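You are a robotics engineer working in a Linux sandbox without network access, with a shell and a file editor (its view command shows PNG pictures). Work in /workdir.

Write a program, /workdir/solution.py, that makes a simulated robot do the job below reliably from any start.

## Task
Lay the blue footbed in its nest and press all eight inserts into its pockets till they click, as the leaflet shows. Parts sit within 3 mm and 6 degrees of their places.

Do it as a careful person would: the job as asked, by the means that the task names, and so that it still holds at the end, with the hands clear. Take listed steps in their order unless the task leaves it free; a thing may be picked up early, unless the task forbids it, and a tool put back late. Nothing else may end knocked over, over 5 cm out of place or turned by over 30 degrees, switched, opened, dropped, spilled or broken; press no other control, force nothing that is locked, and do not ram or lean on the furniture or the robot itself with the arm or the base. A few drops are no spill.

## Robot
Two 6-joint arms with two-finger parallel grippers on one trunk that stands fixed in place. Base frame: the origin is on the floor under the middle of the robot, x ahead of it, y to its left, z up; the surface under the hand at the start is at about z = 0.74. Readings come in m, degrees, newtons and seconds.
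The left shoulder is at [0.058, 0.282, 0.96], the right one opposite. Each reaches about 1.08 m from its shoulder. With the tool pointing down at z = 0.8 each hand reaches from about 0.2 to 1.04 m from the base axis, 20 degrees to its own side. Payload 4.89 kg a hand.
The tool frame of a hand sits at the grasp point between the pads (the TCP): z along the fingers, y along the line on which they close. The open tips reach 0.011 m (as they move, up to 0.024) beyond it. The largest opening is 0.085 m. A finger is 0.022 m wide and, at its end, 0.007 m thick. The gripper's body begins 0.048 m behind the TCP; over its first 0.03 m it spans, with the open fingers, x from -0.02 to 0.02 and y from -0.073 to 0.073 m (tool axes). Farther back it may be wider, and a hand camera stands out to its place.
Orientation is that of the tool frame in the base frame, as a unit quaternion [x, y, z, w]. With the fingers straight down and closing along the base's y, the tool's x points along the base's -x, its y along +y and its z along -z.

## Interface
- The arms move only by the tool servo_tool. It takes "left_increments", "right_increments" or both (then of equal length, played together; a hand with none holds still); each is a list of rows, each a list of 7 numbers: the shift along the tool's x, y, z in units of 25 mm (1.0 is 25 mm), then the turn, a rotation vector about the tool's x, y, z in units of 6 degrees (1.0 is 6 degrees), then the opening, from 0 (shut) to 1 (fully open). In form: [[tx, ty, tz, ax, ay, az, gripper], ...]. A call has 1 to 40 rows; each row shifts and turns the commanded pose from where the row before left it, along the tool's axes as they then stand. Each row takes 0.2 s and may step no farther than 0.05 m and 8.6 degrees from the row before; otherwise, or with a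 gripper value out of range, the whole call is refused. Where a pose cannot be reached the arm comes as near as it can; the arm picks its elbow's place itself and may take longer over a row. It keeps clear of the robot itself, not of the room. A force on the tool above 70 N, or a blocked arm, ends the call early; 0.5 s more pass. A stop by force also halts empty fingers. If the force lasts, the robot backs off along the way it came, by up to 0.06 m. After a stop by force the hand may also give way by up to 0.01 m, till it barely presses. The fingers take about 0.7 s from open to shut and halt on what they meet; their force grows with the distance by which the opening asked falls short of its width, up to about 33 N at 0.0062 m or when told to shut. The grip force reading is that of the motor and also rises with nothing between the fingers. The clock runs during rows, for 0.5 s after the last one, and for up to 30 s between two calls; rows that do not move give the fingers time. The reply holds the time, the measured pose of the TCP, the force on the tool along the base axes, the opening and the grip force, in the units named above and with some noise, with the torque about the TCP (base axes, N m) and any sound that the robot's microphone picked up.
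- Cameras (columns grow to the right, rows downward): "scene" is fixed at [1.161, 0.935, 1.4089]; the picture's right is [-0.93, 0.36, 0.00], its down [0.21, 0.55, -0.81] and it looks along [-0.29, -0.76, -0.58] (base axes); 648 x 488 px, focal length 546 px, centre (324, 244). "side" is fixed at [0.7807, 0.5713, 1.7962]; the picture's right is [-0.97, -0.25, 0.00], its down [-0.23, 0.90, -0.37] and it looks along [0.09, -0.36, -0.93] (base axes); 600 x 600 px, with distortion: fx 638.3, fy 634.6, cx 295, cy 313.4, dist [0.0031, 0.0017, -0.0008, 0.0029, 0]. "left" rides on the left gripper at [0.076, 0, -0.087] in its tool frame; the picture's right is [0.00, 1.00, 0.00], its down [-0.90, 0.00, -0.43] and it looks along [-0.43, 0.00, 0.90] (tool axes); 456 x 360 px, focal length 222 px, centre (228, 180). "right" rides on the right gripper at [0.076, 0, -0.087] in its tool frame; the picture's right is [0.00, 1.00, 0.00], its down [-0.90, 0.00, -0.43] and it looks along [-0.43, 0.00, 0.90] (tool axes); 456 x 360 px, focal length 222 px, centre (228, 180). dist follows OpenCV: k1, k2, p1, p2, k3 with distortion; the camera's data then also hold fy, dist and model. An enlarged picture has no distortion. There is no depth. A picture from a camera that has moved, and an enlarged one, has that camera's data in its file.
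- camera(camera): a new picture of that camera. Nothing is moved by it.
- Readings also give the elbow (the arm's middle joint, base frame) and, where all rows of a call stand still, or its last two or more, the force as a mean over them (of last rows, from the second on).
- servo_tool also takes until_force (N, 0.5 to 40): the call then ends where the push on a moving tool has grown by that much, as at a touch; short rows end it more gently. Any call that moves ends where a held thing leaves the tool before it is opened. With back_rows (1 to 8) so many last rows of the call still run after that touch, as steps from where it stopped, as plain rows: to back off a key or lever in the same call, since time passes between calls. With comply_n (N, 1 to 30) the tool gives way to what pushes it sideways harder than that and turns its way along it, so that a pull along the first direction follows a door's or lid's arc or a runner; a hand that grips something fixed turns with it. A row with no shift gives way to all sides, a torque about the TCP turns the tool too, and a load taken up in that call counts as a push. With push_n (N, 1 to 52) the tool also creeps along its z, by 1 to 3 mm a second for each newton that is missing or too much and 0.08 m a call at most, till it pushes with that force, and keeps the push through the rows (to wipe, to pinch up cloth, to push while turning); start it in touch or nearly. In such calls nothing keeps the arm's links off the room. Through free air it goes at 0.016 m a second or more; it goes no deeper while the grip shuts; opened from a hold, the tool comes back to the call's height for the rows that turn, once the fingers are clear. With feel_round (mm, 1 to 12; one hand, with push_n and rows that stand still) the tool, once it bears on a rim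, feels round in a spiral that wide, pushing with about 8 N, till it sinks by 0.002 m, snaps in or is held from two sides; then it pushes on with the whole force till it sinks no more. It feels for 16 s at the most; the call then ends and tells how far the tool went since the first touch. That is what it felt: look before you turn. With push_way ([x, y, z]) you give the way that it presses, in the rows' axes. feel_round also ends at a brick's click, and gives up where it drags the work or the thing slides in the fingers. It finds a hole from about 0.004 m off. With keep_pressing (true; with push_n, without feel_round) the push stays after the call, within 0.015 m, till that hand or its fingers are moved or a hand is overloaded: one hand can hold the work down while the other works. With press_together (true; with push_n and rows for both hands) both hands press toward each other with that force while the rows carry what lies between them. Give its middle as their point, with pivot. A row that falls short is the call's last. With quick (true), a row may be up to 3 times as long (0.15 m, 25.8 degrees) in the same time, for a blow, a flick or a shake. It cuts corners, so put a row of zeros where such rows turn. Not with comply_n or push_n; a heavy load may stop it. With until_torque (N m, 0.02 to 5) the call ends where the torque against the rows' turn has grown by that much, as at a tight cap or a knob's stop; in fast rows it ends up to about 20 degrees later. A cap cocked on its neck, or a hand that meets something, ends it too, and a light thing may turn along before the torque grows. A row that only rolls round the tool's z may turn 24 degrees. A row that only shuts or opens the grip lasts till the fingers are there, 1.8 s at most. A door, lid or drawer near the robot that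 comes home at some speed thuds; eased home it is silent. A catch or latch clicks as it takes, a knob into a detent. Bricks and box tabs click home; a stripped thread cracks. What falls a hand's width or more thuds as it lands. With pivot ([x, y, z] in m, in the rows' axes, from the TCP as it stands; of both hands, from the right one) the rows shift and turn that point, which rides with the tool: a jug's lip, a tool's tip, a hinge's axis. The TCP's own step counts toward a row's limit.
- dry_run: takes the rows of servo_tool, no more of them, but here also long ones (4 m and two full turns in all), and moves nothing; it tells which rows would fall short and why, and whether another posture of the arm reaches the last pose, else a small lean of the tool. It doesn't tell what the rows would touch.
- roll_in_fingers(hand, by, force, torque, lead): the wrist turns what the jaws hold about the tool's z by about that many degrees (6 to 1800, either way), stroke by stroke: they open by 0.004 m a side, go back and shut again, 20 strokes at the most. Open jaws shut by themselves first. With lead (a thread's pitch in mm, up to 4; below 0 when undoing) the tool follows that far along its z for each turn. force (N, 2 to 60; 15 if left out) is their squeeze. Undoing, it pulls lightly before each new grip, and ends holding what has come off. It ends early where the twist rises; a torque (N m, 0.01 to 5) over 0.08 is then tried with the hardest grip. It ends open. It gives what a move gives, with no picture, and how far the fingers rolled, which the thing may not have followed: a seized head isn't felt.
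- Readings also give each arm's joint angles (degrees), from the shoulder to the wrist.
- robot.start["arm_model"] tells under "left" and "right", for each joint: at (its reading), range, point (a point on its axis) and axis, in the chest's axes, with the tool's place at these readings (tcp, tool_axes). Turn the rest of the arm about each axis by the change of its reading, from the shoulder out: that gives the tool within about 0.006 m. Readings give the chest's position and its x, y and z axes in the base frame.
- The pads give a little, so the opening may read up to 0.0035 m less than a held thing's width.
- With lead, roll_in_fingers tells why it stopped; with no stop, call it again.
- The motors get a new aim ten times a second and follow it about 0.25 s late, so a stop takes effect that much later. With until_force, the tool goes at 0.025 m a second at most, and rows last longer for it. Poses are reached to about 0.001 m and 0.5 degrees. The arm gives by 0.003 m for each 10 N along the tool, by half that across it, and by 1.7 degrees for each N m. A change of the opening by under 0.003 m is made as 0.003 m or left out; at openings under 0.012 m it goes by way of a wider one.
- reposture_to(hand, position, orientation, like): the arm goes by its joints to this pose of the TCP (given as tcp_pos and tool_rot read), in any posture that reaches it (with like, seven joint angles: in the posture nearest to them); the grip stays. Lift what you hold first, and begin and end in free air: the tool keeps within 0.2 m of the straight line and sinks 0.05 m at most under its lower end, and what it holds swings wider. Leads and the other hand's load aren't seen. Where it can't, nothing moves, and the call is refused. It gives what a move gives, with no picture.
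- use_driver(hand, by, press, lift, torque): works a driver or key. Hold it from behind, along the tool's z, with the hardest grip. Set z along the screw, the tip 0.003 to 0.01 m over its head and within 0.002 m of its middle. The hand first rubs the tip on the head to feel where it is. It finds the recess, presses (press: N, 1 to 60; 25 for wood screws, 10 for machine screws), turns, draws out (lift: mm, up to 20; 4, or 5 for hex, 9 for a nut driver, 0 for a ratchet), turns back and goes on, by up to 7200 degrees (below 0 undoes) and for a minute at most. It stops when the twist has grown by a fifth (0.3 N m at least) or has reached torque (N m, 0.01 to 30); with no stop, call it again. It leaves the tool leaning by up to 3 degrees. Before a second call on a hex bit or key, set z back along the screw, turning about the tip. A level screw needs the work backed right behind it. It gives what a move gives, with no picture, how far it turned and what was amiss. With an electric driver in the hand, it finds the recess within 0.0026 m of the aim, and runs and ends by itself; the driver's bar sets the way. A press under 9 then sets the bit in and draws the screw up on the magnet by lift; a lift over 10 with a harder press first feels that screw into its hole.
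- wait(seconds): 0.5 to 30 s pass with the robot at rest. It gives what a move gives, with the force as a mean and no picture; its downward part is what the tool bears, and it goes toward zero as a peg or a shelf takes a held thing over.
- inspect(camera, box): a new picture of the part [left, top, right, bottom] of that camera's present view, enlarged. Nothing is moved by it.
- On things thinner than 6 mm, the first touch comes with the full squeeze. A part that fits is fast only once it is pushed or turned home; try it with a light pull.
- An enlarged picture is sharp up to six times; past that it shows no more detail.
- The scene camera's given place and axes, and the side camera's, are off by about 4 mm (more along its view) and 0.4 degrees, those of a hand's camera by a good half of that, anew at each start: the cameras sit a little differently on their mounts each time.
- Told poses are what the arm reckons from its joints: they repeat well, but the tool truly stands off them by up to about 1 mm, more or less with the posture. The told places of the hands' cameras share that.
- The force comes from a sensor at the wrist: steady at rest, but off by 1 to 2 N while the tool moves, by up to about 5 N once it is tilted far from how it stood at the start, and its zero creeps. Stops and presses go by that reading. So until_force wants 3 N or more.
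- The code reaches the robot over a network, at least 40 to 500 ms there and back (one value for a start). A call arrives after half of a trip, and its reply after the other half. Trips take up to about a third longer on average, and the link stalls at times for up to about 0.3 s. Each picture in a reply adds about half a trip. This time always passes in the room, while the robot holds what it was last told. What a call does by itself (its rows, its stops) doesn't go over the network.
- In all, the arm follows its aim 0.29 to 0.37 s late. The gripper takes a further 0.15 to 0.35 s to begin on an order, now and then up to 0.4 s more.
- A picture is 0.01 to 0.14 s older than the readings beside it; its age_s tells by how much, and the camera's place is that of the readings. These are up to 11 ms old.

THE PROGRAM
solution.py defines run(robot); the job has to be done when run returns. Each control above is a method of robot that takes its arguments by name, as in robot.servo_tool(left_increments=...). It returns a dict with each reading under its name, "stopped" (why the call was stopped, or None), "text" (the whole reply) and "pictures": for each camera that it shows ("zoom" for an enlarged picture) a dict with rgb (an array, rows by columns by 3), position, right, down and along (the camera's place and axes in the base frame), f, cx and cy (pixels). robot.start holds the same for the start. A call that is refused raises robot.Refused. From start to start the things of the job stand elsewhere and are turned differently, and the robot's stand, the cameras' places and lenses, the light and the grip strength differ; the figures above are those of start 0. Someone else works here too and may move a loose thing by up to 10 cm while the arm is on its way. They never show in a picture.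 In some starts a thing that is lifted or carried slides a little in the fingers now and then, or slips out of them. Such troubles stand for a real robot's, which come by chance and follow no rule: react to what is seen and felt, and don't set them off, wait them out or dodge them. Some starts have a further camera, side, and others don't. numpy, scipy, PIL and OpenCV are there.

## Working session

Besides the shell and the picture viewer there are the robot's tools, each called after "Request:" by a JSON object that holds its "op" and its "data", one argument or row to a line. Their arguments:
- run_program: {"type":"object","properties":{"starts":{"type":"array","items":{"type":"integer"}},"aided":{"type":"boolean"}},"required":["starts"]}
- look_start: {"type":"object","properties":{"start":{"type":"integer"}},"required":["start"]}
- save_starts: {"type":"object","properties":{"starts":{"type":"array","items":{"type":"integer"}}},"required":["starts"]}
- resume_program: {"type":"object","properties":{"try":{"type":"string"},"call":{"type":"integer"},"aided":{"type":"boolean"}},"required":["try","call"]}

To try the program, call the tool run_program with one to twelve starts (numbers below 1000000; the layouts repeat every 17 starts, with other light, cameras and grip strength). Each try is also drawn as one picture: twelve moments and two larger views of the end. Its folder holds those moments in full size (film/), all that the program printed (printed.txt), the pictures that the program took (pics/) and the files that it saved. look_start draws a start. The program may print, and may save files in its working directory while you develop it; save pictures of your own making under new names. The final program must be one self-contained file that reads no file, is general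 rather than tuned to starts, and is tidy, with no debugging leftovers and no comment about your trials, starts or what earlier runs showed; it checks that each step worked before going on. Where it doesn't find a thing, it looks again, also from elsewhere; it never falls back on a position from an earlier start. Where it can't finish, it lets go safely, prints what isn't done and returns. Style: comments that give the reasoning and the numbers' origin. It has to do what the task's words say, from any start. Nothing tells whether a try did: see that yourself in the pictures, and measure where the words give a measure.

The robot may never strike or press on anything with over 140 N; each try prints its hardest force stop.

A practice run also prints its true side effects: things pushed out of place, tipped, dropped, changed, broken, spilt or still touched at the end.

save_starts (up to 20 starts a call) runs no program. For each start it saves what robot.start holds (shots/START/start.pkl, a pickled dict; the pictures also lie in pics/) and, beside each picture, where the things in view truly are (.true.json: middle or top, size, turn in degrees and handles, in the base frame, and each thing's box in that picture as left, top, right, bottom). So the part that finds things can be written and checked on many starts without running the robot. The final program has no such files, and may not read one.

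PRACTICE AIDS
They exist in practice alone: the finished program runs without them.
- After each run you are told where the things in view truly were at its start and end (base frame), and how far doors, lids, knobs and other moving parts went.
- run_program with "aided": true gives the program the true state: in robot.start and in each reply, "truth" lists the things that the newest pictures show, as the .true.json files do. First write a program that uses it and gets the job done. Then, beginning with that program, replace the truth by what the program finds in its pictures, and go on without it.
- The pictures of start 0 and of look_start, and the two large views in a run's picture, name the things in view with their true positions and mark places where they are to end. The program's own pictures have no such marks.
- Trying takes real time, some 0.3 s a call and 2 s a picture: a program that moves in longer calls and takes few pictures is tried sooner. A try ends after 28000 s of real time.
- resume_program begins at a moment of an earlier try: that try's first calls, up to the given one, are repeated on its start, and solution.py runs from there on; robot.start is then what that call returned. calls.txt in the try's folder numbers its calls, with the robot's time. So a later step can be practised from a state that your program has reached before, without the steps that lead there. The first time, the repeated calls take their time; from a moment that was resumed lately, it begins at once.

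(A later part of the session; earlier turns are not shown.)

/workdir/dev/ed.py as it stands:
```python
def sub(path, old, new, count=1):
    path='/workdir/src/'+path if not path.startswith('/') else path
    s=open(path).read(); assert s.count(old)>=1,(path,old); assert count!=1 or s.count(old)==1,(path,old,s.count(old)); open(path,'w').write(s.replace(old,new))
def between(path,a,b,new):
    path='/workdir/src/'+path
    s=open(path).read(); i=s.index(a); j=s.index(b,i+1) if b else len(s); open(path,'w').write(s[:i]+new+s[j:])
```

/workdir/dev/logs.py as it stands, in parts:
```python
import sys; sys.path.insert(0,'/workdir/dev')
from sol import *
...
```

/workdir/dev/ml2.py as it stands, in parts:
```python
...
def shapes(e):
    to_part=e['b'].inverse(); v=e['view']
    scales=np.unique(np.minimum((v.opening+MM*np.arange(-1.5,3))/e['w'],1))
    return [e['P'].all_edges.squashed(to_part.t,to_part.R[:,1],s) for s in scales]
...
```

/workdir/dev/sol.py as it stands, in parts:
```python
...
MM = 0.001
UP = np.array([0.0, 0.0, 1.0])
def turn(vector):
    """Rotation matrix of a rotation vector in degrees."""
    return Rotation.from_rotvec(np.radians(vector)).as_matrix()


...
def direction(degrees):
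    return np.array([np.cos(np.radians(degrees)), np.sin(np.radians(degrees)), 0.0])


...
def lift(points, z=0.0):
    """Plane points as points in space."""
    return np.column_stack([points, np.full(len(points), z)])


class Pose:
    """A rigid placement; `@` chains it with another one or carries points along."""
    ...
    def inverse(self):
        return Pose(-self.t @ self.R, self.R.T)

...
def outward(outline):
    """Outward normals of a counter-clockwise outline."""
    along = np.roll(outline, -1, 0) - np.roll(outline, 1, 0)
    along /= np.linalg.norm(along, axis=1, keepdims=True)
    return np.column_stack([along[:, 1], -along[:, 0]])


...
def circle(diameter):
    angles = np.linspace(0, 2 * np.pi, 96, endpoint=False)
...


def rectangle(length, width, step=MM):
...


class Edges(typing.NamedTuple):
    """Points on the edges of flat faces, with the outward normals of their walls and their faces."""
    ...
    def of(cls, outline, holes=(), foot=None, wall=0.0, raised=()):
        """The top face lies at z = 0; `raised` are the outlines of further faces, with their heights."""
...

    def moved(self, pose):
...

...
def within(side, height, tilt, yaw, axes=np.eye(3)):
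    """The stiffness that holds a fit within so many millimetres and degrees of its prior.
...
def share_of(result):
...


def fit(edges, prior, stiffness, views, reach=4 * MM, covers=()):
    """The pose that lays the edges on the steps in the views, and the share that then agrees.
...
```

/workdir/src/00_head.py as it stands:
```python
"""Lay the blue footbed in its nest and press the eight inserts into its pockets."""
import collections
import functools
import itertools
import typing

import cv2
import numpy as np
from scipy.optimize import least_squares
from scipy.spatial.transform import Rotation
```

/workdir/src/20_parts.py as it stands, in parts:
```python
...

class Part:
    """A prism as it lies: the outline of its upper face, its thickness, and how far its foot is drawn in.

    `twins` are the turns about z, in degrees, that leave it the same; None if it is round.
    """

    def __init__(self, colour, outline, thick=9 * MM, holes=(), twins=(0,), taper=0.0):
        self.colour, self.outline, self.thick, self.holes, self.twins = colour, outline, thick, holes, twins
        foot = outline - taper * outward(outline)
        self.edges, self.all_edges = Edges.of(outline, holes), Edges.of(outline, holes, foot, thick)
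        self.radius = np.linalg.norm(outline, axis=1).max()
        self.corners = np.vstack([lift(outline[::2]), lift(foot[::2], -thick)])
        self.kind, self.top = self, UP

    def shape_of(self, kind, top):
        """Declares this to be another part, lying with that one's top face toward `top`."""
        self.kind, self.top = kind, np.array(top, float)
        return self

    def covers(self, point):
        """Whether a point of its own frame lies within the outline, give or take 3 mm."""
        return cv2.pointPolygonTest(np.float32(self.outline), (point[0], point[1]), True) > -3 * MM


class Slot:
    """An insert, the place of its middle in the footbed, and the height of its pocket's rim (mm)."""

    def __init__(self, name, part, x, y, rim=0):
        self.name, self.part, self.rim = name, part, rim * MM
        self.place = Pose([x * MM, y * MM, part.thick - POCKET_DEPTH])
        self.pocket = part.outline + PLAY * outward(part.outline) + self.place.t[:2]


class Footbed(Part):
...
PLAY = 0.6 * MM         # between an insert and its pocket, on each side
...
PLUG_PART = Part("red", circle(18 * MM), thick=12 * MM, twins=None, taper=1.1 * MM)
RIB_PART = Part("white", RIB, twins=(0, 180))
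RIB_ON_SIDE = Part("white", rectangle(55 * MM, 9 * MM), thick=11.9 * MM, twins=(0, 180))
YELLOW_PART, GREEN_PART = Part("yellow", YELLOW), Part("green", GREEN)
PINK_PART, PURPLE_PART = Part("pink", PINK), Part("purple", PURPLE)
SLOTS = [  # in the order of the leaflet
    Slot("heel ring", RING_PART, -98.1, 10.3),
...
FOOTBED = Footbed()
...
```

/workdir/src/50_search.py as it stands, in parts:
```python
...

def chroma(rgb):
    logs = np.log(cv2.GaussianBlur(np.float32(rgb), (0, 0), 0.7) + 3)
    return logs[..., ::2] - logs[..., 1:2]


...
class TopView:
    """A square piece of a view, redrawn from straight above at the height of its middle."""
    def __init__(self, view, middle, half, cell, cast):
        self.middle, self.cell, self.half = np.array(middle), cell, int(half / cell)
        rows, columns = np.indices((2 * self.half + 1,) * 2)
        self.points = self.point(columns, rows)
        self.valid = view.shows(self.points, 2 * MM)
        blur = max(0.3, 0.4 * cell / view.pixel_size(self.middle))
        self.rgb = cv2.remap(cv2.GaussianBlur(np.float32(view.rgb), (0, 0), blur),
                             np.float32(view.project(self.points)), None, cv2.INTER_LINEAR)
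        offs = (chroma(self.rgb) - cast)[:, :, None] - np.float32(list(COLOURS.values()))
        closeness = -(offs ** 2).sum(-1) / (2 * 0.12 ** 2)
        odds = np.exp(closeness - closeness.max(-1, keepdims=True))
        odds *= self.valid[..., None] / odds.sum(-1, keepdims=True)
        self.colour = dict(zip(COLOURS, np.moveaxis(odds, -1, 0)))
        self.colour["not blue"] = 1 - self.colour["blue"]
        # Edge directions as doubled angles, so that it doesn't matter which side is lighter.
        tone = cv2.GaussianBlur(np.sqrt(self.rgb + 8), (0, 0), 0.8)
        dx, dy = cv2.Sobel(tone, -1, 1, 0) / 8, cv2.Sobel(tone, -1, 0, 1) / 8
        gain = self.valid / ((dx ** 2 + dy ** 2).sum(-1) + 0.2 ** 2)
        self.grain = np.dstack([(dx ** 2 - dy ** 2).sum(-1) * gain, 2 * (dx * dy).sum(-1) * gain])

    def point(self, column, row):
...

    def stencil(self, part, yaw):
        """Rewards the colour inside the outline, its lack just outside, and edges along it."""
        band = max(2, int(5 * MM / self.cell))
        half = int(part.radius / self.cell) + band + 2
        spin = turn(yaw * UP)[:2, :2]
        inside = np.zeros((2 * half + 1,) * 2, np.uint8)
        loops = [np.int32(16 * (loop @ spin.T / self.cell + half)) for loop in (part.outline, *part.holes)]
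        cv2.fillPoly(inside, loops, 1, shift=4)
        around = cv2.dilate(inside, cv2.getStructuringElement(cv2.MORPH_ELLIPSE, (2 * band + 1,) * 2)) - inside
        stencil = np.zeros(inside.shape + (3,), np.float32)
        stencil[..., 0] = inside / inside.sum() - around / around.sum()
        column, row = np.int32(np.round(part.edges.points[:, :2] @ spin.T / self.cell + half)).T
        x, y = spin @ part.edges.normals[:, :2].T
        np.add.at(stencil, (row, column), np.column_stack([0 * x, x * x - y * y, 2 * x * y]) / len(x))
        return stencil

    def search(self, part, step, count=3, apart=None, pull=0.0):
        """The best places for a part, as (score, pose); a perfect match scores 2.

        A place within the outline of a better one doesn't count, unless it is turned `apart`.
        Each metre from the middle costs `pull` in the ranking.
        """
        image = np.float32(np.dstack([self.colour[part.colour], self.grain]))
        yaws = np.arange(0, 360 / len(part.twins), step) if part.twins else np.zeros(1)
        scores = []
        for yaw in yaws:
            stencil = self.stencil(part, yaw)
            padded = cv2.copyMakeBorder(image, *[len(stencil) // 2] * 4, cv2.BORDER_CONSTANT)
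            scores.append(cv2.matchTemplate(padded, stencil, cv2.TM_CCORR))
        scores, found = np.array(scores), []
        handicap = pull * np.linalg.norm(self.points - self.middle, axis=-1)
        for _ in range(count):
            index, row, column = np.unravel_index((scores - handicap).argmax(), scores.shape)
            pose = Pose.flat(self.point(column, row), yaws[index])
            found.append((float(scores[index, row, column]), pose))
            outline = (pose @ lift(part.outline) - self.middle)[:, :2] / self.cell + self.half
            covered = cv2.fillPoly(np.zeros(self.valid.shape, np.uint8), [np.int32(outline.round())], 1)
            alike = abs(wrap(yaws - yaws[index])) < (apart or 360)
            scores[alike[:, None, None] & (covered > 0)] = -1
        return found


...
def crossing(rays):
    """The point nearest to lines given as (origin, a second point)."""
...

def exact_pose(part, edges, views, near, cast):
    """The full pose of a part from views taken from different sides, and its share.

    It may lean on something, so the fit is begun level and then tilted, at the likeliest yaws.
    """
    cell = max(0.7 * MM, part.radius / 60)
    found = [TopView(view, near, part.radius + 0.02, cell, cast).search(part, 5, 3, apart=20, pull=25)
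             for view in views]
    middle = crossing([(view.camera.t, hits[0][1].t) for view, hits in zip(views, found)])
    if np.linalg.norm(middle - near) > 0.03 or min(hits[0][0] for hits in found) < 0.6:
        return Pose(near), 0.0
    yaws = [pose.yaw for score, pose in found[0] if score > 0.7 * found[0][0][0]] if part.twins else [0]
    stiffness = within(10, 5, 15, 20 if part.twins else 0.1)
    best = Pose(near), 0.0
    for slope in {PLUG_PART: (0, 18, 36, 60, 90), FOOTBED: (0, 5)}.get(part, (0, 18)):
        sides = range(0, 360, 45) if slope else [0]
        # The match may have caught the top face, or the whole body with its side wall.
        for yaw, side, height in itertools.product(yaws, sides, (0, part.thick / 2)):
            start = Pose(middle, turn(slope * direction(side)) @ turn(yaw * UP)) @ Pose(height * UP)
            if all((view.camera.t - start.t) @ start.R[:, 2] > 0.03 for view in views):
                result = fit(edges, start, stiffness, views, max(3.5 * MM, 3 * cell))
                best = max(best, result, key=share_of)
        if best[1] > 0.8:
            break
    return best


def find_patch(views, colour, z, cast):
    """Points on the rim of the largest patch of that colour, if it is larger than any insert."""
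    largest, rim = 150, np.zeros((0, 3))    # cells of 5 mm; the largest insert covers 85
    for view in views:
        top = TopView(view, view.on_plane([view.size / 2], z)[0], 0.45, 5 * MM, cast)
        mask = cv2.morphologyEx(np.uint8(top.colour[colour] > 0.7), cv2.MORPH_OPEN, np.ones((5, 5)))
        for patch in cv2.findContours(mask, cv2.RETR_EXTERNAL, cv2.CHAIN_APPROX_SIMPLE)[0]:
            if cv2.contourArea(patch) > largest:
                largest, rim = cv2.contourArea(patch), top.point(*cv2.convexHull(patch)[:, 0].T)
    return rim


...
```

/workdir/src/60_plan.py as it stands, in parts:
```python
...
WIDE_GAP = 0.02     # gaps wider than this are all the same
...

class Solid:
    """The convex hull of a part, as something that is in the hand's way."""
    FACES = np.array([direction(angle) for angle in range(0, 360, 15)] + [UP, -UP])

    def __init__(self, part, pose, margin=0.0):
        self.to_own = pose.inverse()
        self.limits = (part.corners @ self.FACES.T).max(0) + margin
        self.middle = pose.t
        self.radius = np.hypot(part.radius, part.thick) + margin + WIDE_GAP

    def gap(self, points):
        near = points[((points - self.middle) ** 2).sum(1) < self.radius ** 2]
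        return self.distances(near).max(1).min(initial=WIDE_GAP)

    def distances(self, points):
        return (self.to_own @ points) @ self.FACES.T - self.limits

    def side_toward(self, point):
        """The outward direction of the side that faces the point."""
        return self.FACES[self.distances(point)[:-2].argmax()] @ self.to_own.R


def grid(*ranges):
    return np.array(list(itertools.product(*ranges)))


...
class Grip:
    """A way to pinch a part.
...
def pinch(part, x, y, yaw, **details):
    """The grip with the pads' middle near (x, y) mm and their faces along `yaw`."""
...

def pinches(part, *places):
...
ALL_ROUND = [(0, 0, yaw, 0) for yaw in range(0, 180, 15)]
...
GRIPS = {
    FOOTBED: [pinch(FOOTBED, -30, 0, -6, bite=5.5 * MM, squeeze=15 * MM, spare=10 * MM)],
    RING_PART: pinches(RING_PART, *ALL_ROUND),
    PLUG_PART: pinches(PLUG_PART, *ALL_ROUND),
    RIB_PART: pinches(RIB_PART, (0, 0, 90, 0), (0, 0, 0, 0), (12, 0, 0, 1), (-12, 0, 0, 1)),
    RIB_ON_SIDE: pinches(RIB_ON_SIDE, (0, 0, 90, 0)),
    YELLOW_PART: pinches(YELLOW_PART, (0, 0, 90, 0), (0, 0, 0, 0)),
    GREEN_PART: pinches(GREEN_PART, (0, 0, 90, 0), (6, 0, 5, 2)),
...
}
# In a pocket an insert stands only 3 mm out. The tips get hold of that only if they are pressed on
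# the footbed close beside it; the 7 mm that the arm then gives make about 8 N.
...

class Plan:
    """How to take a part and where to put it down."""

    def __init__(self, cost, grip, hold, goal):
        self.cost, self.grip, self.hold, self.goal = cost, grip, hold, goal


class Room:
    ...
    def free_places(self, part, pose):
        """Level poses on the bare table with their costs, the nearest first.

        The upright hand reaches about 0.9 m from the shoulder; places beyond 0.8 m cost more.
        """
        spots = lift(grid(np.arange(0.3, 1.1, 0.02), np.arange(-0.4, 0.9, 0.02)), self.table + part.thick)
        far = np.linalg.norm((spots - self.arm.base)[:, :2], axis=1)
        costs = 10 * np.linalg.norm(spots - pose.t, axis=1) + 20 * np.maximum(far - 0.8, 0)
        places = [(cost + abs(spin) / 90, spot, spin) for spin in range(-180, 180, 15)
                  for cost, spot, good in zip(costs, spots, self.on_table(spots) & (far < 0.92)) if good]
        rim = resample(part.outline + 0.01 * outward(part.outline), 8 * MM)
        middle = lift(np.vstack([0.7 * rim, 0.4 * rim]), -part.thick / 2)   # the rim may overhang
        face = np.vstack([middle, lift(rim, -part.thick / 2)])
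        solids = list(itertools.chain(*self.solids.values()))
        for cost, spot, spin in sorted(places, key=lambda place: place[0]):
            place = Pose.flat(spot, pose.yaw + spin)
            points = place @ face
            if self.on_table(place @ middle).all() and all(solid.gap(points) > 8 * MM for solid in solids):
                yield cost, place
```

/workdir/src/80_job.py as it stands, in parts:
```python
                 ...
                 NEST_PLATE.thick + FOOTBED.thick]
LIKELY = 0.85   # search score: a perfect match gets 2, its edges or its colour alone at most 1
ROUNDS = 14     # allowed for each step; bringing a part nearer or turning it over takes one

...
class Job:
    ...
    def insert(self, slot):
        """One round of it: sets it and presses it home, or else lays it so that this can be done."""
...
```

View /tmp/a.png

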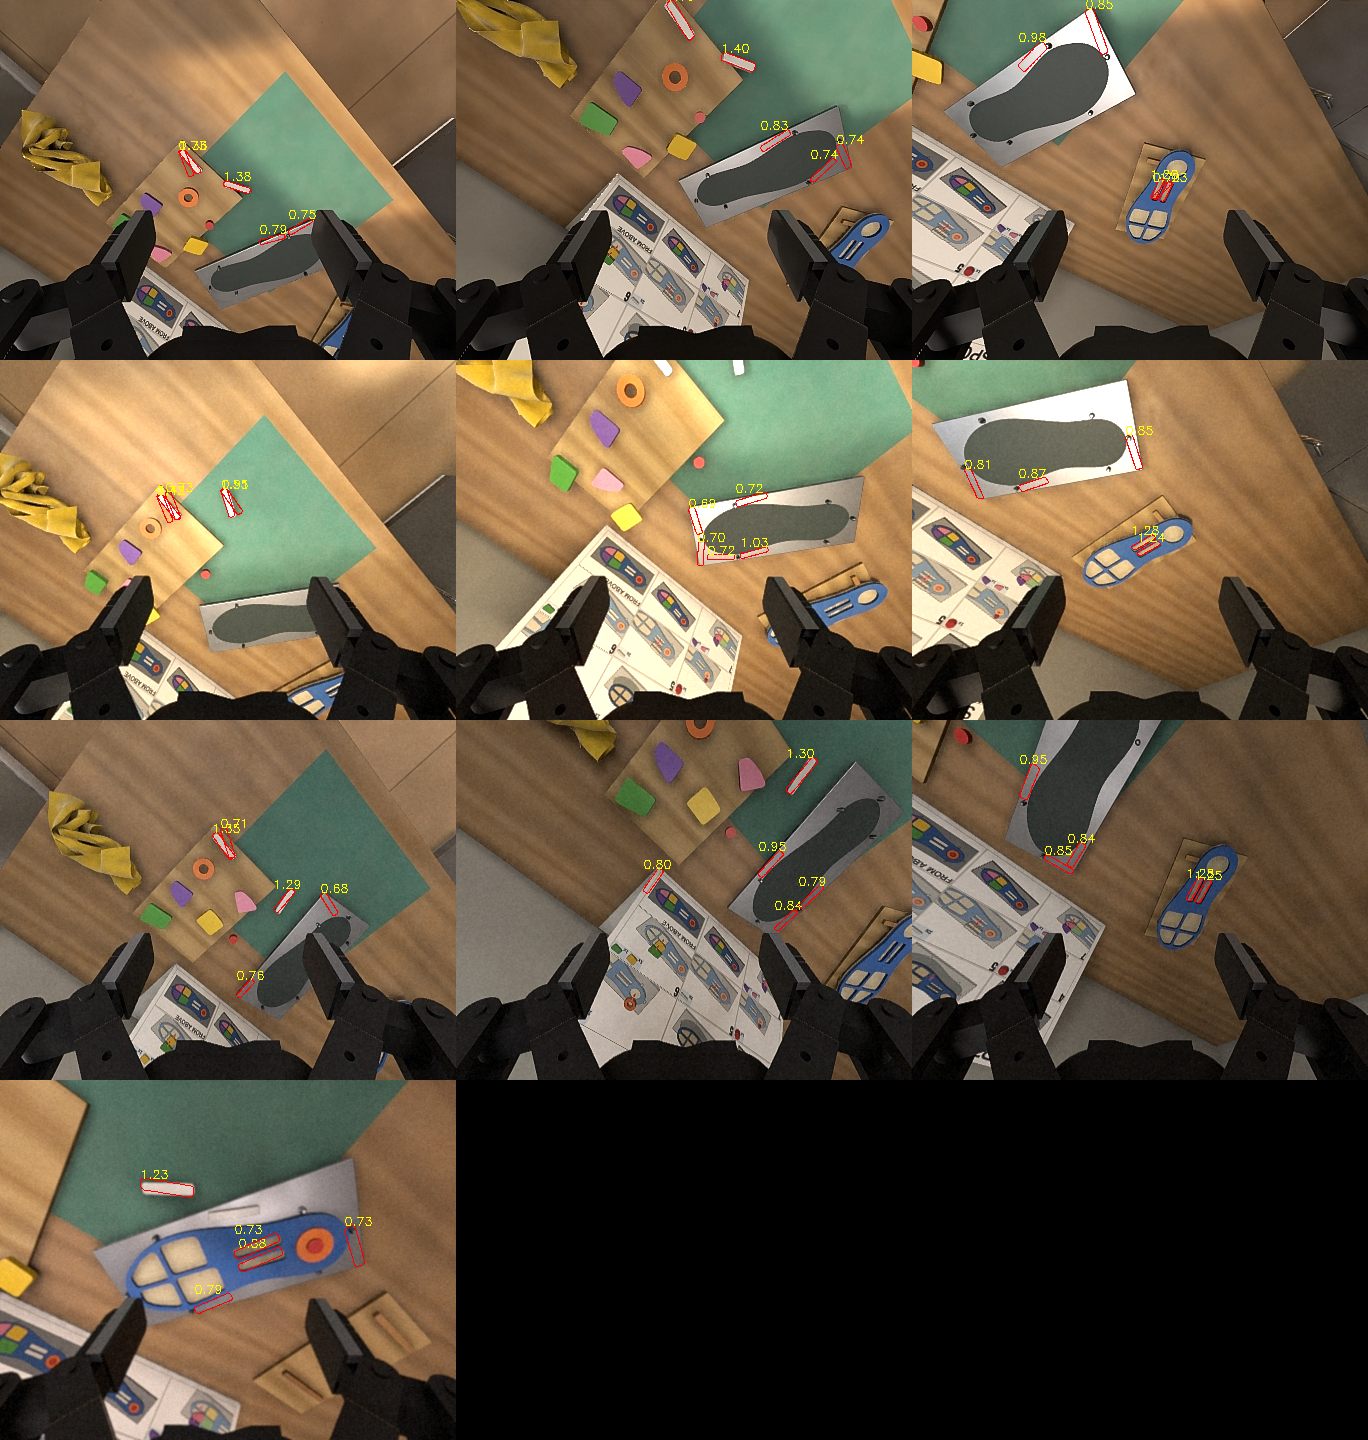

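```bash
cd /workdir; cp -r src src_v2; cat > /tmp/e.py <<'E'
import sys; sys.path.insert(0,'/workdir/dev')
from ed import *
sub('00_head.py','from scipy.spatial.transform','from scipy.spatial import KDTree\nfrom scipy.spatial.transform')
# parts
between('20_parts.py','class Part:','class Slot:','''class Part:
    """A prism as it lies: its upper face's outline, its thickness, and how far its foot is drawn in.

    `twins` are the turns about z, in degrees, that leave it the same; None if it is round.
    """

    def __init__(self, colour, outline, thick=9 * MM, holes=(), twins=(0,), taper=0.0):
        self.colour, self.outline, self.thick = colour, outline, thick
        self.holes, self.twins = holes, twins
        self.normals, self.tree = outward(outline), KDTree(outline)
        foot = outline - taper * self.normals
        self.edges, self.all_edges = Edges.of(outline, holes), Edges.of(outline, holes, foot, thick)
        self.radius = np.linalg.norm(outline, axis=1).max()
        self.corners = np.vstack([lift(outline[::2]), lift(foot[::2], -thick)])
        self.kind, self.top, self.shapes = self, UP, [self]

    def shape_of(self, kind, top):
        """Declares this to be another part that has toppled, so that its top faces `top`."""
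        self.kind, self.top = kind, np.array(top, float)
        kind.shapes.append(self)
        return self

    def outside(self, points):
        """How far points of its own frame lie outside the outline, and that side's normals."""
        nearest = self.tree.query(points[..., :2])[1]
        normals = self.normals[nearest]
        return ((points[..., :2] - self.outline[nearest]) * normals).sum(-1), normals

    def covers(self, point):
        return self.outside(point)[0] < 3 * MM


''')
sub('20_parts.py','part.outline + PLAY * outward(part.outline) + self.place.t[:2]','part.outline + PLAY * part.normals + self.place.t[:2]')
sub('20_parts.py','''RIB_ON_SIDE = Part("white", rectangle(55 * MM, 9 * MM), thick=11.9 * MM, twins=(0, 180))
''','')
sub('20_parts.py','''SLOTS = [  # in''','''# The two narrow inserts may topple. The plug's taper lifts its axis by 5 degrees when it lies.
RIB_ON_SIDE = Part("white", rectangle(55 * MM, 9 * MM), thick=11.9 * MM,
                   twins=(0, 180)).shape_of(RIB_PART, [0, 1, 0])
PLUG_ON_TOP = Part("red", circle(15.8 * MM), thick=12 * MM,
                   twins=None, taper=-1.1 * MM).shape_of(PLUG_PART, -UP)
PLUG_ON_SIDE = Part("red", rectangle(17 * MM, 12 * MM), thick=18 * MM).shape_of(PLUG_PART, [0, 1, 0])
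PLUG_ON_SIDE.all_edges = PLUG_PART.all_edges.moved(Pose([0, 6 * MM, -9 * MM], turn([-85, 0, 0])))
SLOTS = [  # in''')
# solid
between('60_plan.py','class Solid:','def grid(','''class Solid:
    """A part as something that is in the hand's way."""

    def __init__(self, part, pose, margin=0.0):
        self.part, self.to_own, self.margin = part, pose.inverse(), margin

    def gap(self, points):
        part, reach = self.part, self.margin + WIDE_GAP
        points = self.to_own @ points
        heights = np.maximum(points[:, 2], -part.thick - points[:, 2])
        near = (heights < reach) & (np.hypot(points[:, 0], points[:, 1]) < part.radius + reach)
        if not near.any():
            return WIDE_GAP
        return np.maximum(part.outside(points[near])[0], heights[near]).min() - self.margin

    def side_toward(self, point):
        """The outward direction of the side that faces the point."""
        return self.part.outside(self.to_own @ point)[1] @ self.to_own.R[:2]


''')
sub('60_plan.py','part.outline + 0.01 * outward(part.outline)','part.outline + 0.01 * part.normals')
sub('60_plan.py','''    RIB_ON_SIDE: pinches(RIB_ON_SIDE, (0, 0, 90, 0)),
''','''    RIB_ON_SIDE: pinches(RIB_ON_SIDE, (0, 0, 90, 0), (0, 0, 0, 0), (12, 0, 0, 1), (-12, 0, 0, 1)),
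    PLUG_ON_TOP: pinches(PLUG_ON_TOP, *ALL_ROUND),
    # Round the barrel the tips have to reach past its middle; the faces can be taken higher up.
    PLUG_ON_SIDE: [pinch(PLUG_ON_SIDE, 0, 0, 90, bite=12 * MM), pinch(PLUG_ON_SIDE, 0, 0, 0, bite=8 * MM)],
''')
between('60_plan.py','# In a pocket an insert','class Plan','''# The last resort where there is little room. In a pocket an insert stands only 3 mm out. The tips get
# hold of that only if they are pressed on the footbed close beside it; the 7 mm that the arm then
# gives make about 8 N.
TIGHT_GRIPS = {
    part: [Grip(grip.place, grip.width, grip.flaw + 10, grip.bite - 2.5 * MM, 8 * MM, 2.5 * MM, dig=8 * MM)
           for grip in grips] for part, grips in GRIPS.items()}


''')
sub('60_plan.py','''        places = [(cost + abs(spin) / 90, spot, spin) for spin in range(-180, 180, 15)
''','''        spins = range(-180, 180, 15) if part.twins else [0]
        places = [(cost + abs(spin) / 90, spot, spin) for spin in spins
''')
# search
sub('50_search.py','''        self.colour["not blue"] = 1 - self.colour["blue"]
''','''        self.colour["not blue"] = 1 - self.colour["blue"]
        # The nest's steel has no hue either, but it is darker than the whitest thing within 3 cm.
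        light = self.rgb.min(2)
        whitest = cv2.dilate(cv2.blur(light * (self.colour["white"] > 0.5), (2, 2)),
                             np.ones((2 * int(0.03 / cell) + 1,) * 2))
        self.colour["white"] *= np.minimum(light / (whitest + 1), 1) ** 2
''')
between('50_search.py','    def stencil(','    def search(','''    def stencil(self, part, yaw):
        """Rewards the colour inside the outline, its lack just outside, and edges along it.

        What is far from the middle counts most, or any long stripe would pass for a rib.
        """
        band = max(2, int(5 * MM / self.cell))
        half = int(part.radius / self.cell) + band + 2
        spin = turn(yaw * UP)[:2, :2]
        inside = np.zeros((2 * half + 1,) * 2, np.uint8)
        loops = [loop @ spin.T / self.cell + half for loop in (part.outline, *part.holes)]
        cv2.fillPoly(inside, [np.int32(16 * loop) for loop in loops], 1, shift=4)
        weight = ((np.indices(inside.shape) - half) ** 2).sum(0)
        disc = cv2.getStructuringElement(cv2.MORPH_ELLIPSE, (2 * band + 1,) * 2)
        around = weight * (cv2.dilate(inside, disc) - inside)
        stencil = np.zeros(inside.shape + (3,), np.float32)
        stencil[..., 0] = inside / inside.sum() - around / around.sum()
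        column, row = np.int32(np.vstack(loops).round()).T
        x, y = spin @ part.edges.normals[:, :2].T
        shares = weight[row, column, None] / weight[row, column].sum()
        np.add.at(stencil, (row, column), shares * np.column_stack([0 * x, x * x - y * y, 2 * x * y]))
        return stencil

''')
between('50_search.py','def exact_pose(','def find_patch(','''def exact_pose(part, guesses, views, near, cast):
    """Fits each guess, a shape of the part with its edges, to views from different sides.

    It may lean on something, so the fits are begun level and then tilted, at the likeliest
    yaws. Returns the best guess, its pose and its share.
    """
    cell = max(0.7 * MM, part.radius / 60)
    found = [TopView(view, near, part.radius + 0.02, cell, cast).search(part, 5, 3, apart=20, pull=25)
             for view in views]
    middle = crossing([(view.camera.t, hits[0][1].t) for view, hits in zip(views, found)])
    best = *guesses[0], Pose(near), 0.0
    if np.linalg.norm(middle - near) > 0.03 or min(hits[0][0] for hits in found) < FAINT:
        return best
    likely = [pose.yaw for score, pose in found[0] if score >= 0.7 * found[0][0][0]]
    for slope in {PLUG_PART: (0, 18, 36), FOOTBED: (0, 5)}.get(part, (0, 18)):
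        for shape, edges in guesses:
            yaws = likely if part.twins else range(0, 360, 30) if shape.twins else [0]
            sides = range(0, 360, 45) if slope else [0]
            stiffness = within(10, 5, 15, 20 if shape.twins else 0.1)
            # The match may have caught the top face, or the whole body with its side wall.
            for yaw, side, height in itertools.product(yaws, sides, (0, shape.thick / 2)):
                start = Pose(middle, turn(slope * direction(side)) @ turn(yaw * UP)) @ Pose(height * UP)
                if all((view.camera.t - start.t) @ start.R[:, 2] > 0.03 for view in views):
                    result = fit(edges, start, stiffness, views, max(3.5 * MM, 3 * cell))
                    best = max(best, (shape, edges, *result), key=share_of)
        if share_of(best) > 0.8:
            break
    return best


''')
sub('50_search.py','''

def chroma(''','''# Search scores: a perfect match gets 2, its edges or its colour alone at most 1. A part that
# leans, or lies in glare, may be only faintly like itself.
LIKELY, FAINT = 0.85, 0.5


def chroma(''')
sub('80_job.py','''LIKELY = 0.85   # search score: a perfect match gets 2, its edges or its colour alone at most 1
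''','')
E
python3 /tmp/e.py; dev/build.sh; cat dev/t_survey.py; cat dev/t4.py
```

```text
from logs import *
import time
for s in (1,2,4,6,8,12,15,16):
    L,T=load8(s); vs=[v for t,v in L if t=='survey']; cast=colour_cast(vs); t0=time.time()
    tops=[TopView(v,v.on_plane([[228,150]],0.755)[0],0.42,2*MM,cast) for v in vs]; t1=time.time()
    line=f'{s} cast {cast} '
    for name,part,step in [(n,SLOTS[i].part,15) for n,i in KIND.items()]+[('footbed nest',NEST_MARK,4),('blue footbed',FOOTBED,4)]:
        c=sorted([f for tp in tops for f in tp.search(part,step,4)],key=lambda f:-f[0]); tr=[t for t in T if t['name']==name]
        def hit(p,t): return np.linalg.norm(p.t[:2]-t['centre'][:2])<.015 and (part.radius<.05 or abs(wrap(p.yaw-t['yaw']))<6)
        good=[max([sc for sc,p in c if hit(p,t)],default=0) for t in tr]; bad=[(sc,p) for sc,p in c if not any(np.linalg.norm(p.t[:2]-t['centre'][:2])<.03 for t in tr)][0]
        line+=f'| {name.split()[1 if name[0] in "ha" else 0][:4]} '+'/'.join('%.2f'%g for g in good)+' x%.2f'%bad[0]+(str(bad[1].t[:2]) if bad[0]>min(good)-.2 else '')
    print(line,round(t1-t0,1),round(time.time()-t1,1))
from lv import *
V=views(21,121)[43:45]
for top in (15,15.6,16.2,16.8):
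  o=[]
  for foot in (17.4,18,18.6):
    p=Part('red',circle(top*MM),12*MM,twins=None,taper=(top-foot)/2*MM)
    r=fit(p.all_edges,Pose([.9105,-.060,.752]),within(10,5,3,.1),V,3.5*MM); o.append('%s %.2f'%(P(r[0]),r[1]))
  print(top,o)
for s in (104,105,109,111):
  T=open(f'/workdir/runs/020_start{s}/trace.txt').read().split('\n'); l=[l for l in T if 'exact red' in l][0]; import re
  vi=int(re.search(r'v(\d+)',l).group(1)); x=np.array(re.search(r'\((.*?) y',l).group(1).split(),float)*MM; V=views(20,s)[vi-2:vi]
  print(s,l[-12:],[ '%.2f'%fit(Part('red',circle(18*MM),12*MM,twins=None,taper=t*MM).all_edges,Pose(x),within(10,5,3,.1),V,2*MM)[1] for t in (0,.4,.8,1,1.2,1.5)])
V=views(21,124)
for vi,pts in ((26,[(160,150),(180,168),(185,150),(230,200),(380,200),(180,110)]),(171,[(195,125),(203,105),(190,160),(215,90),(240,40),(250,165),(232,155)]),(172,[(265,125),(225,135),(330,120),(255,185)])):
    v=V[vi-1]; c=chroma(v.rgb); print(vi,[(v.rgb[y,x].tolist(),c[y,x].round(2).tolist()) for x,y in pts].__repr__().replace('0000','')[:0],[v.rgb[y,x].tolist() for x,y in pts],colour_cast([v]))
```

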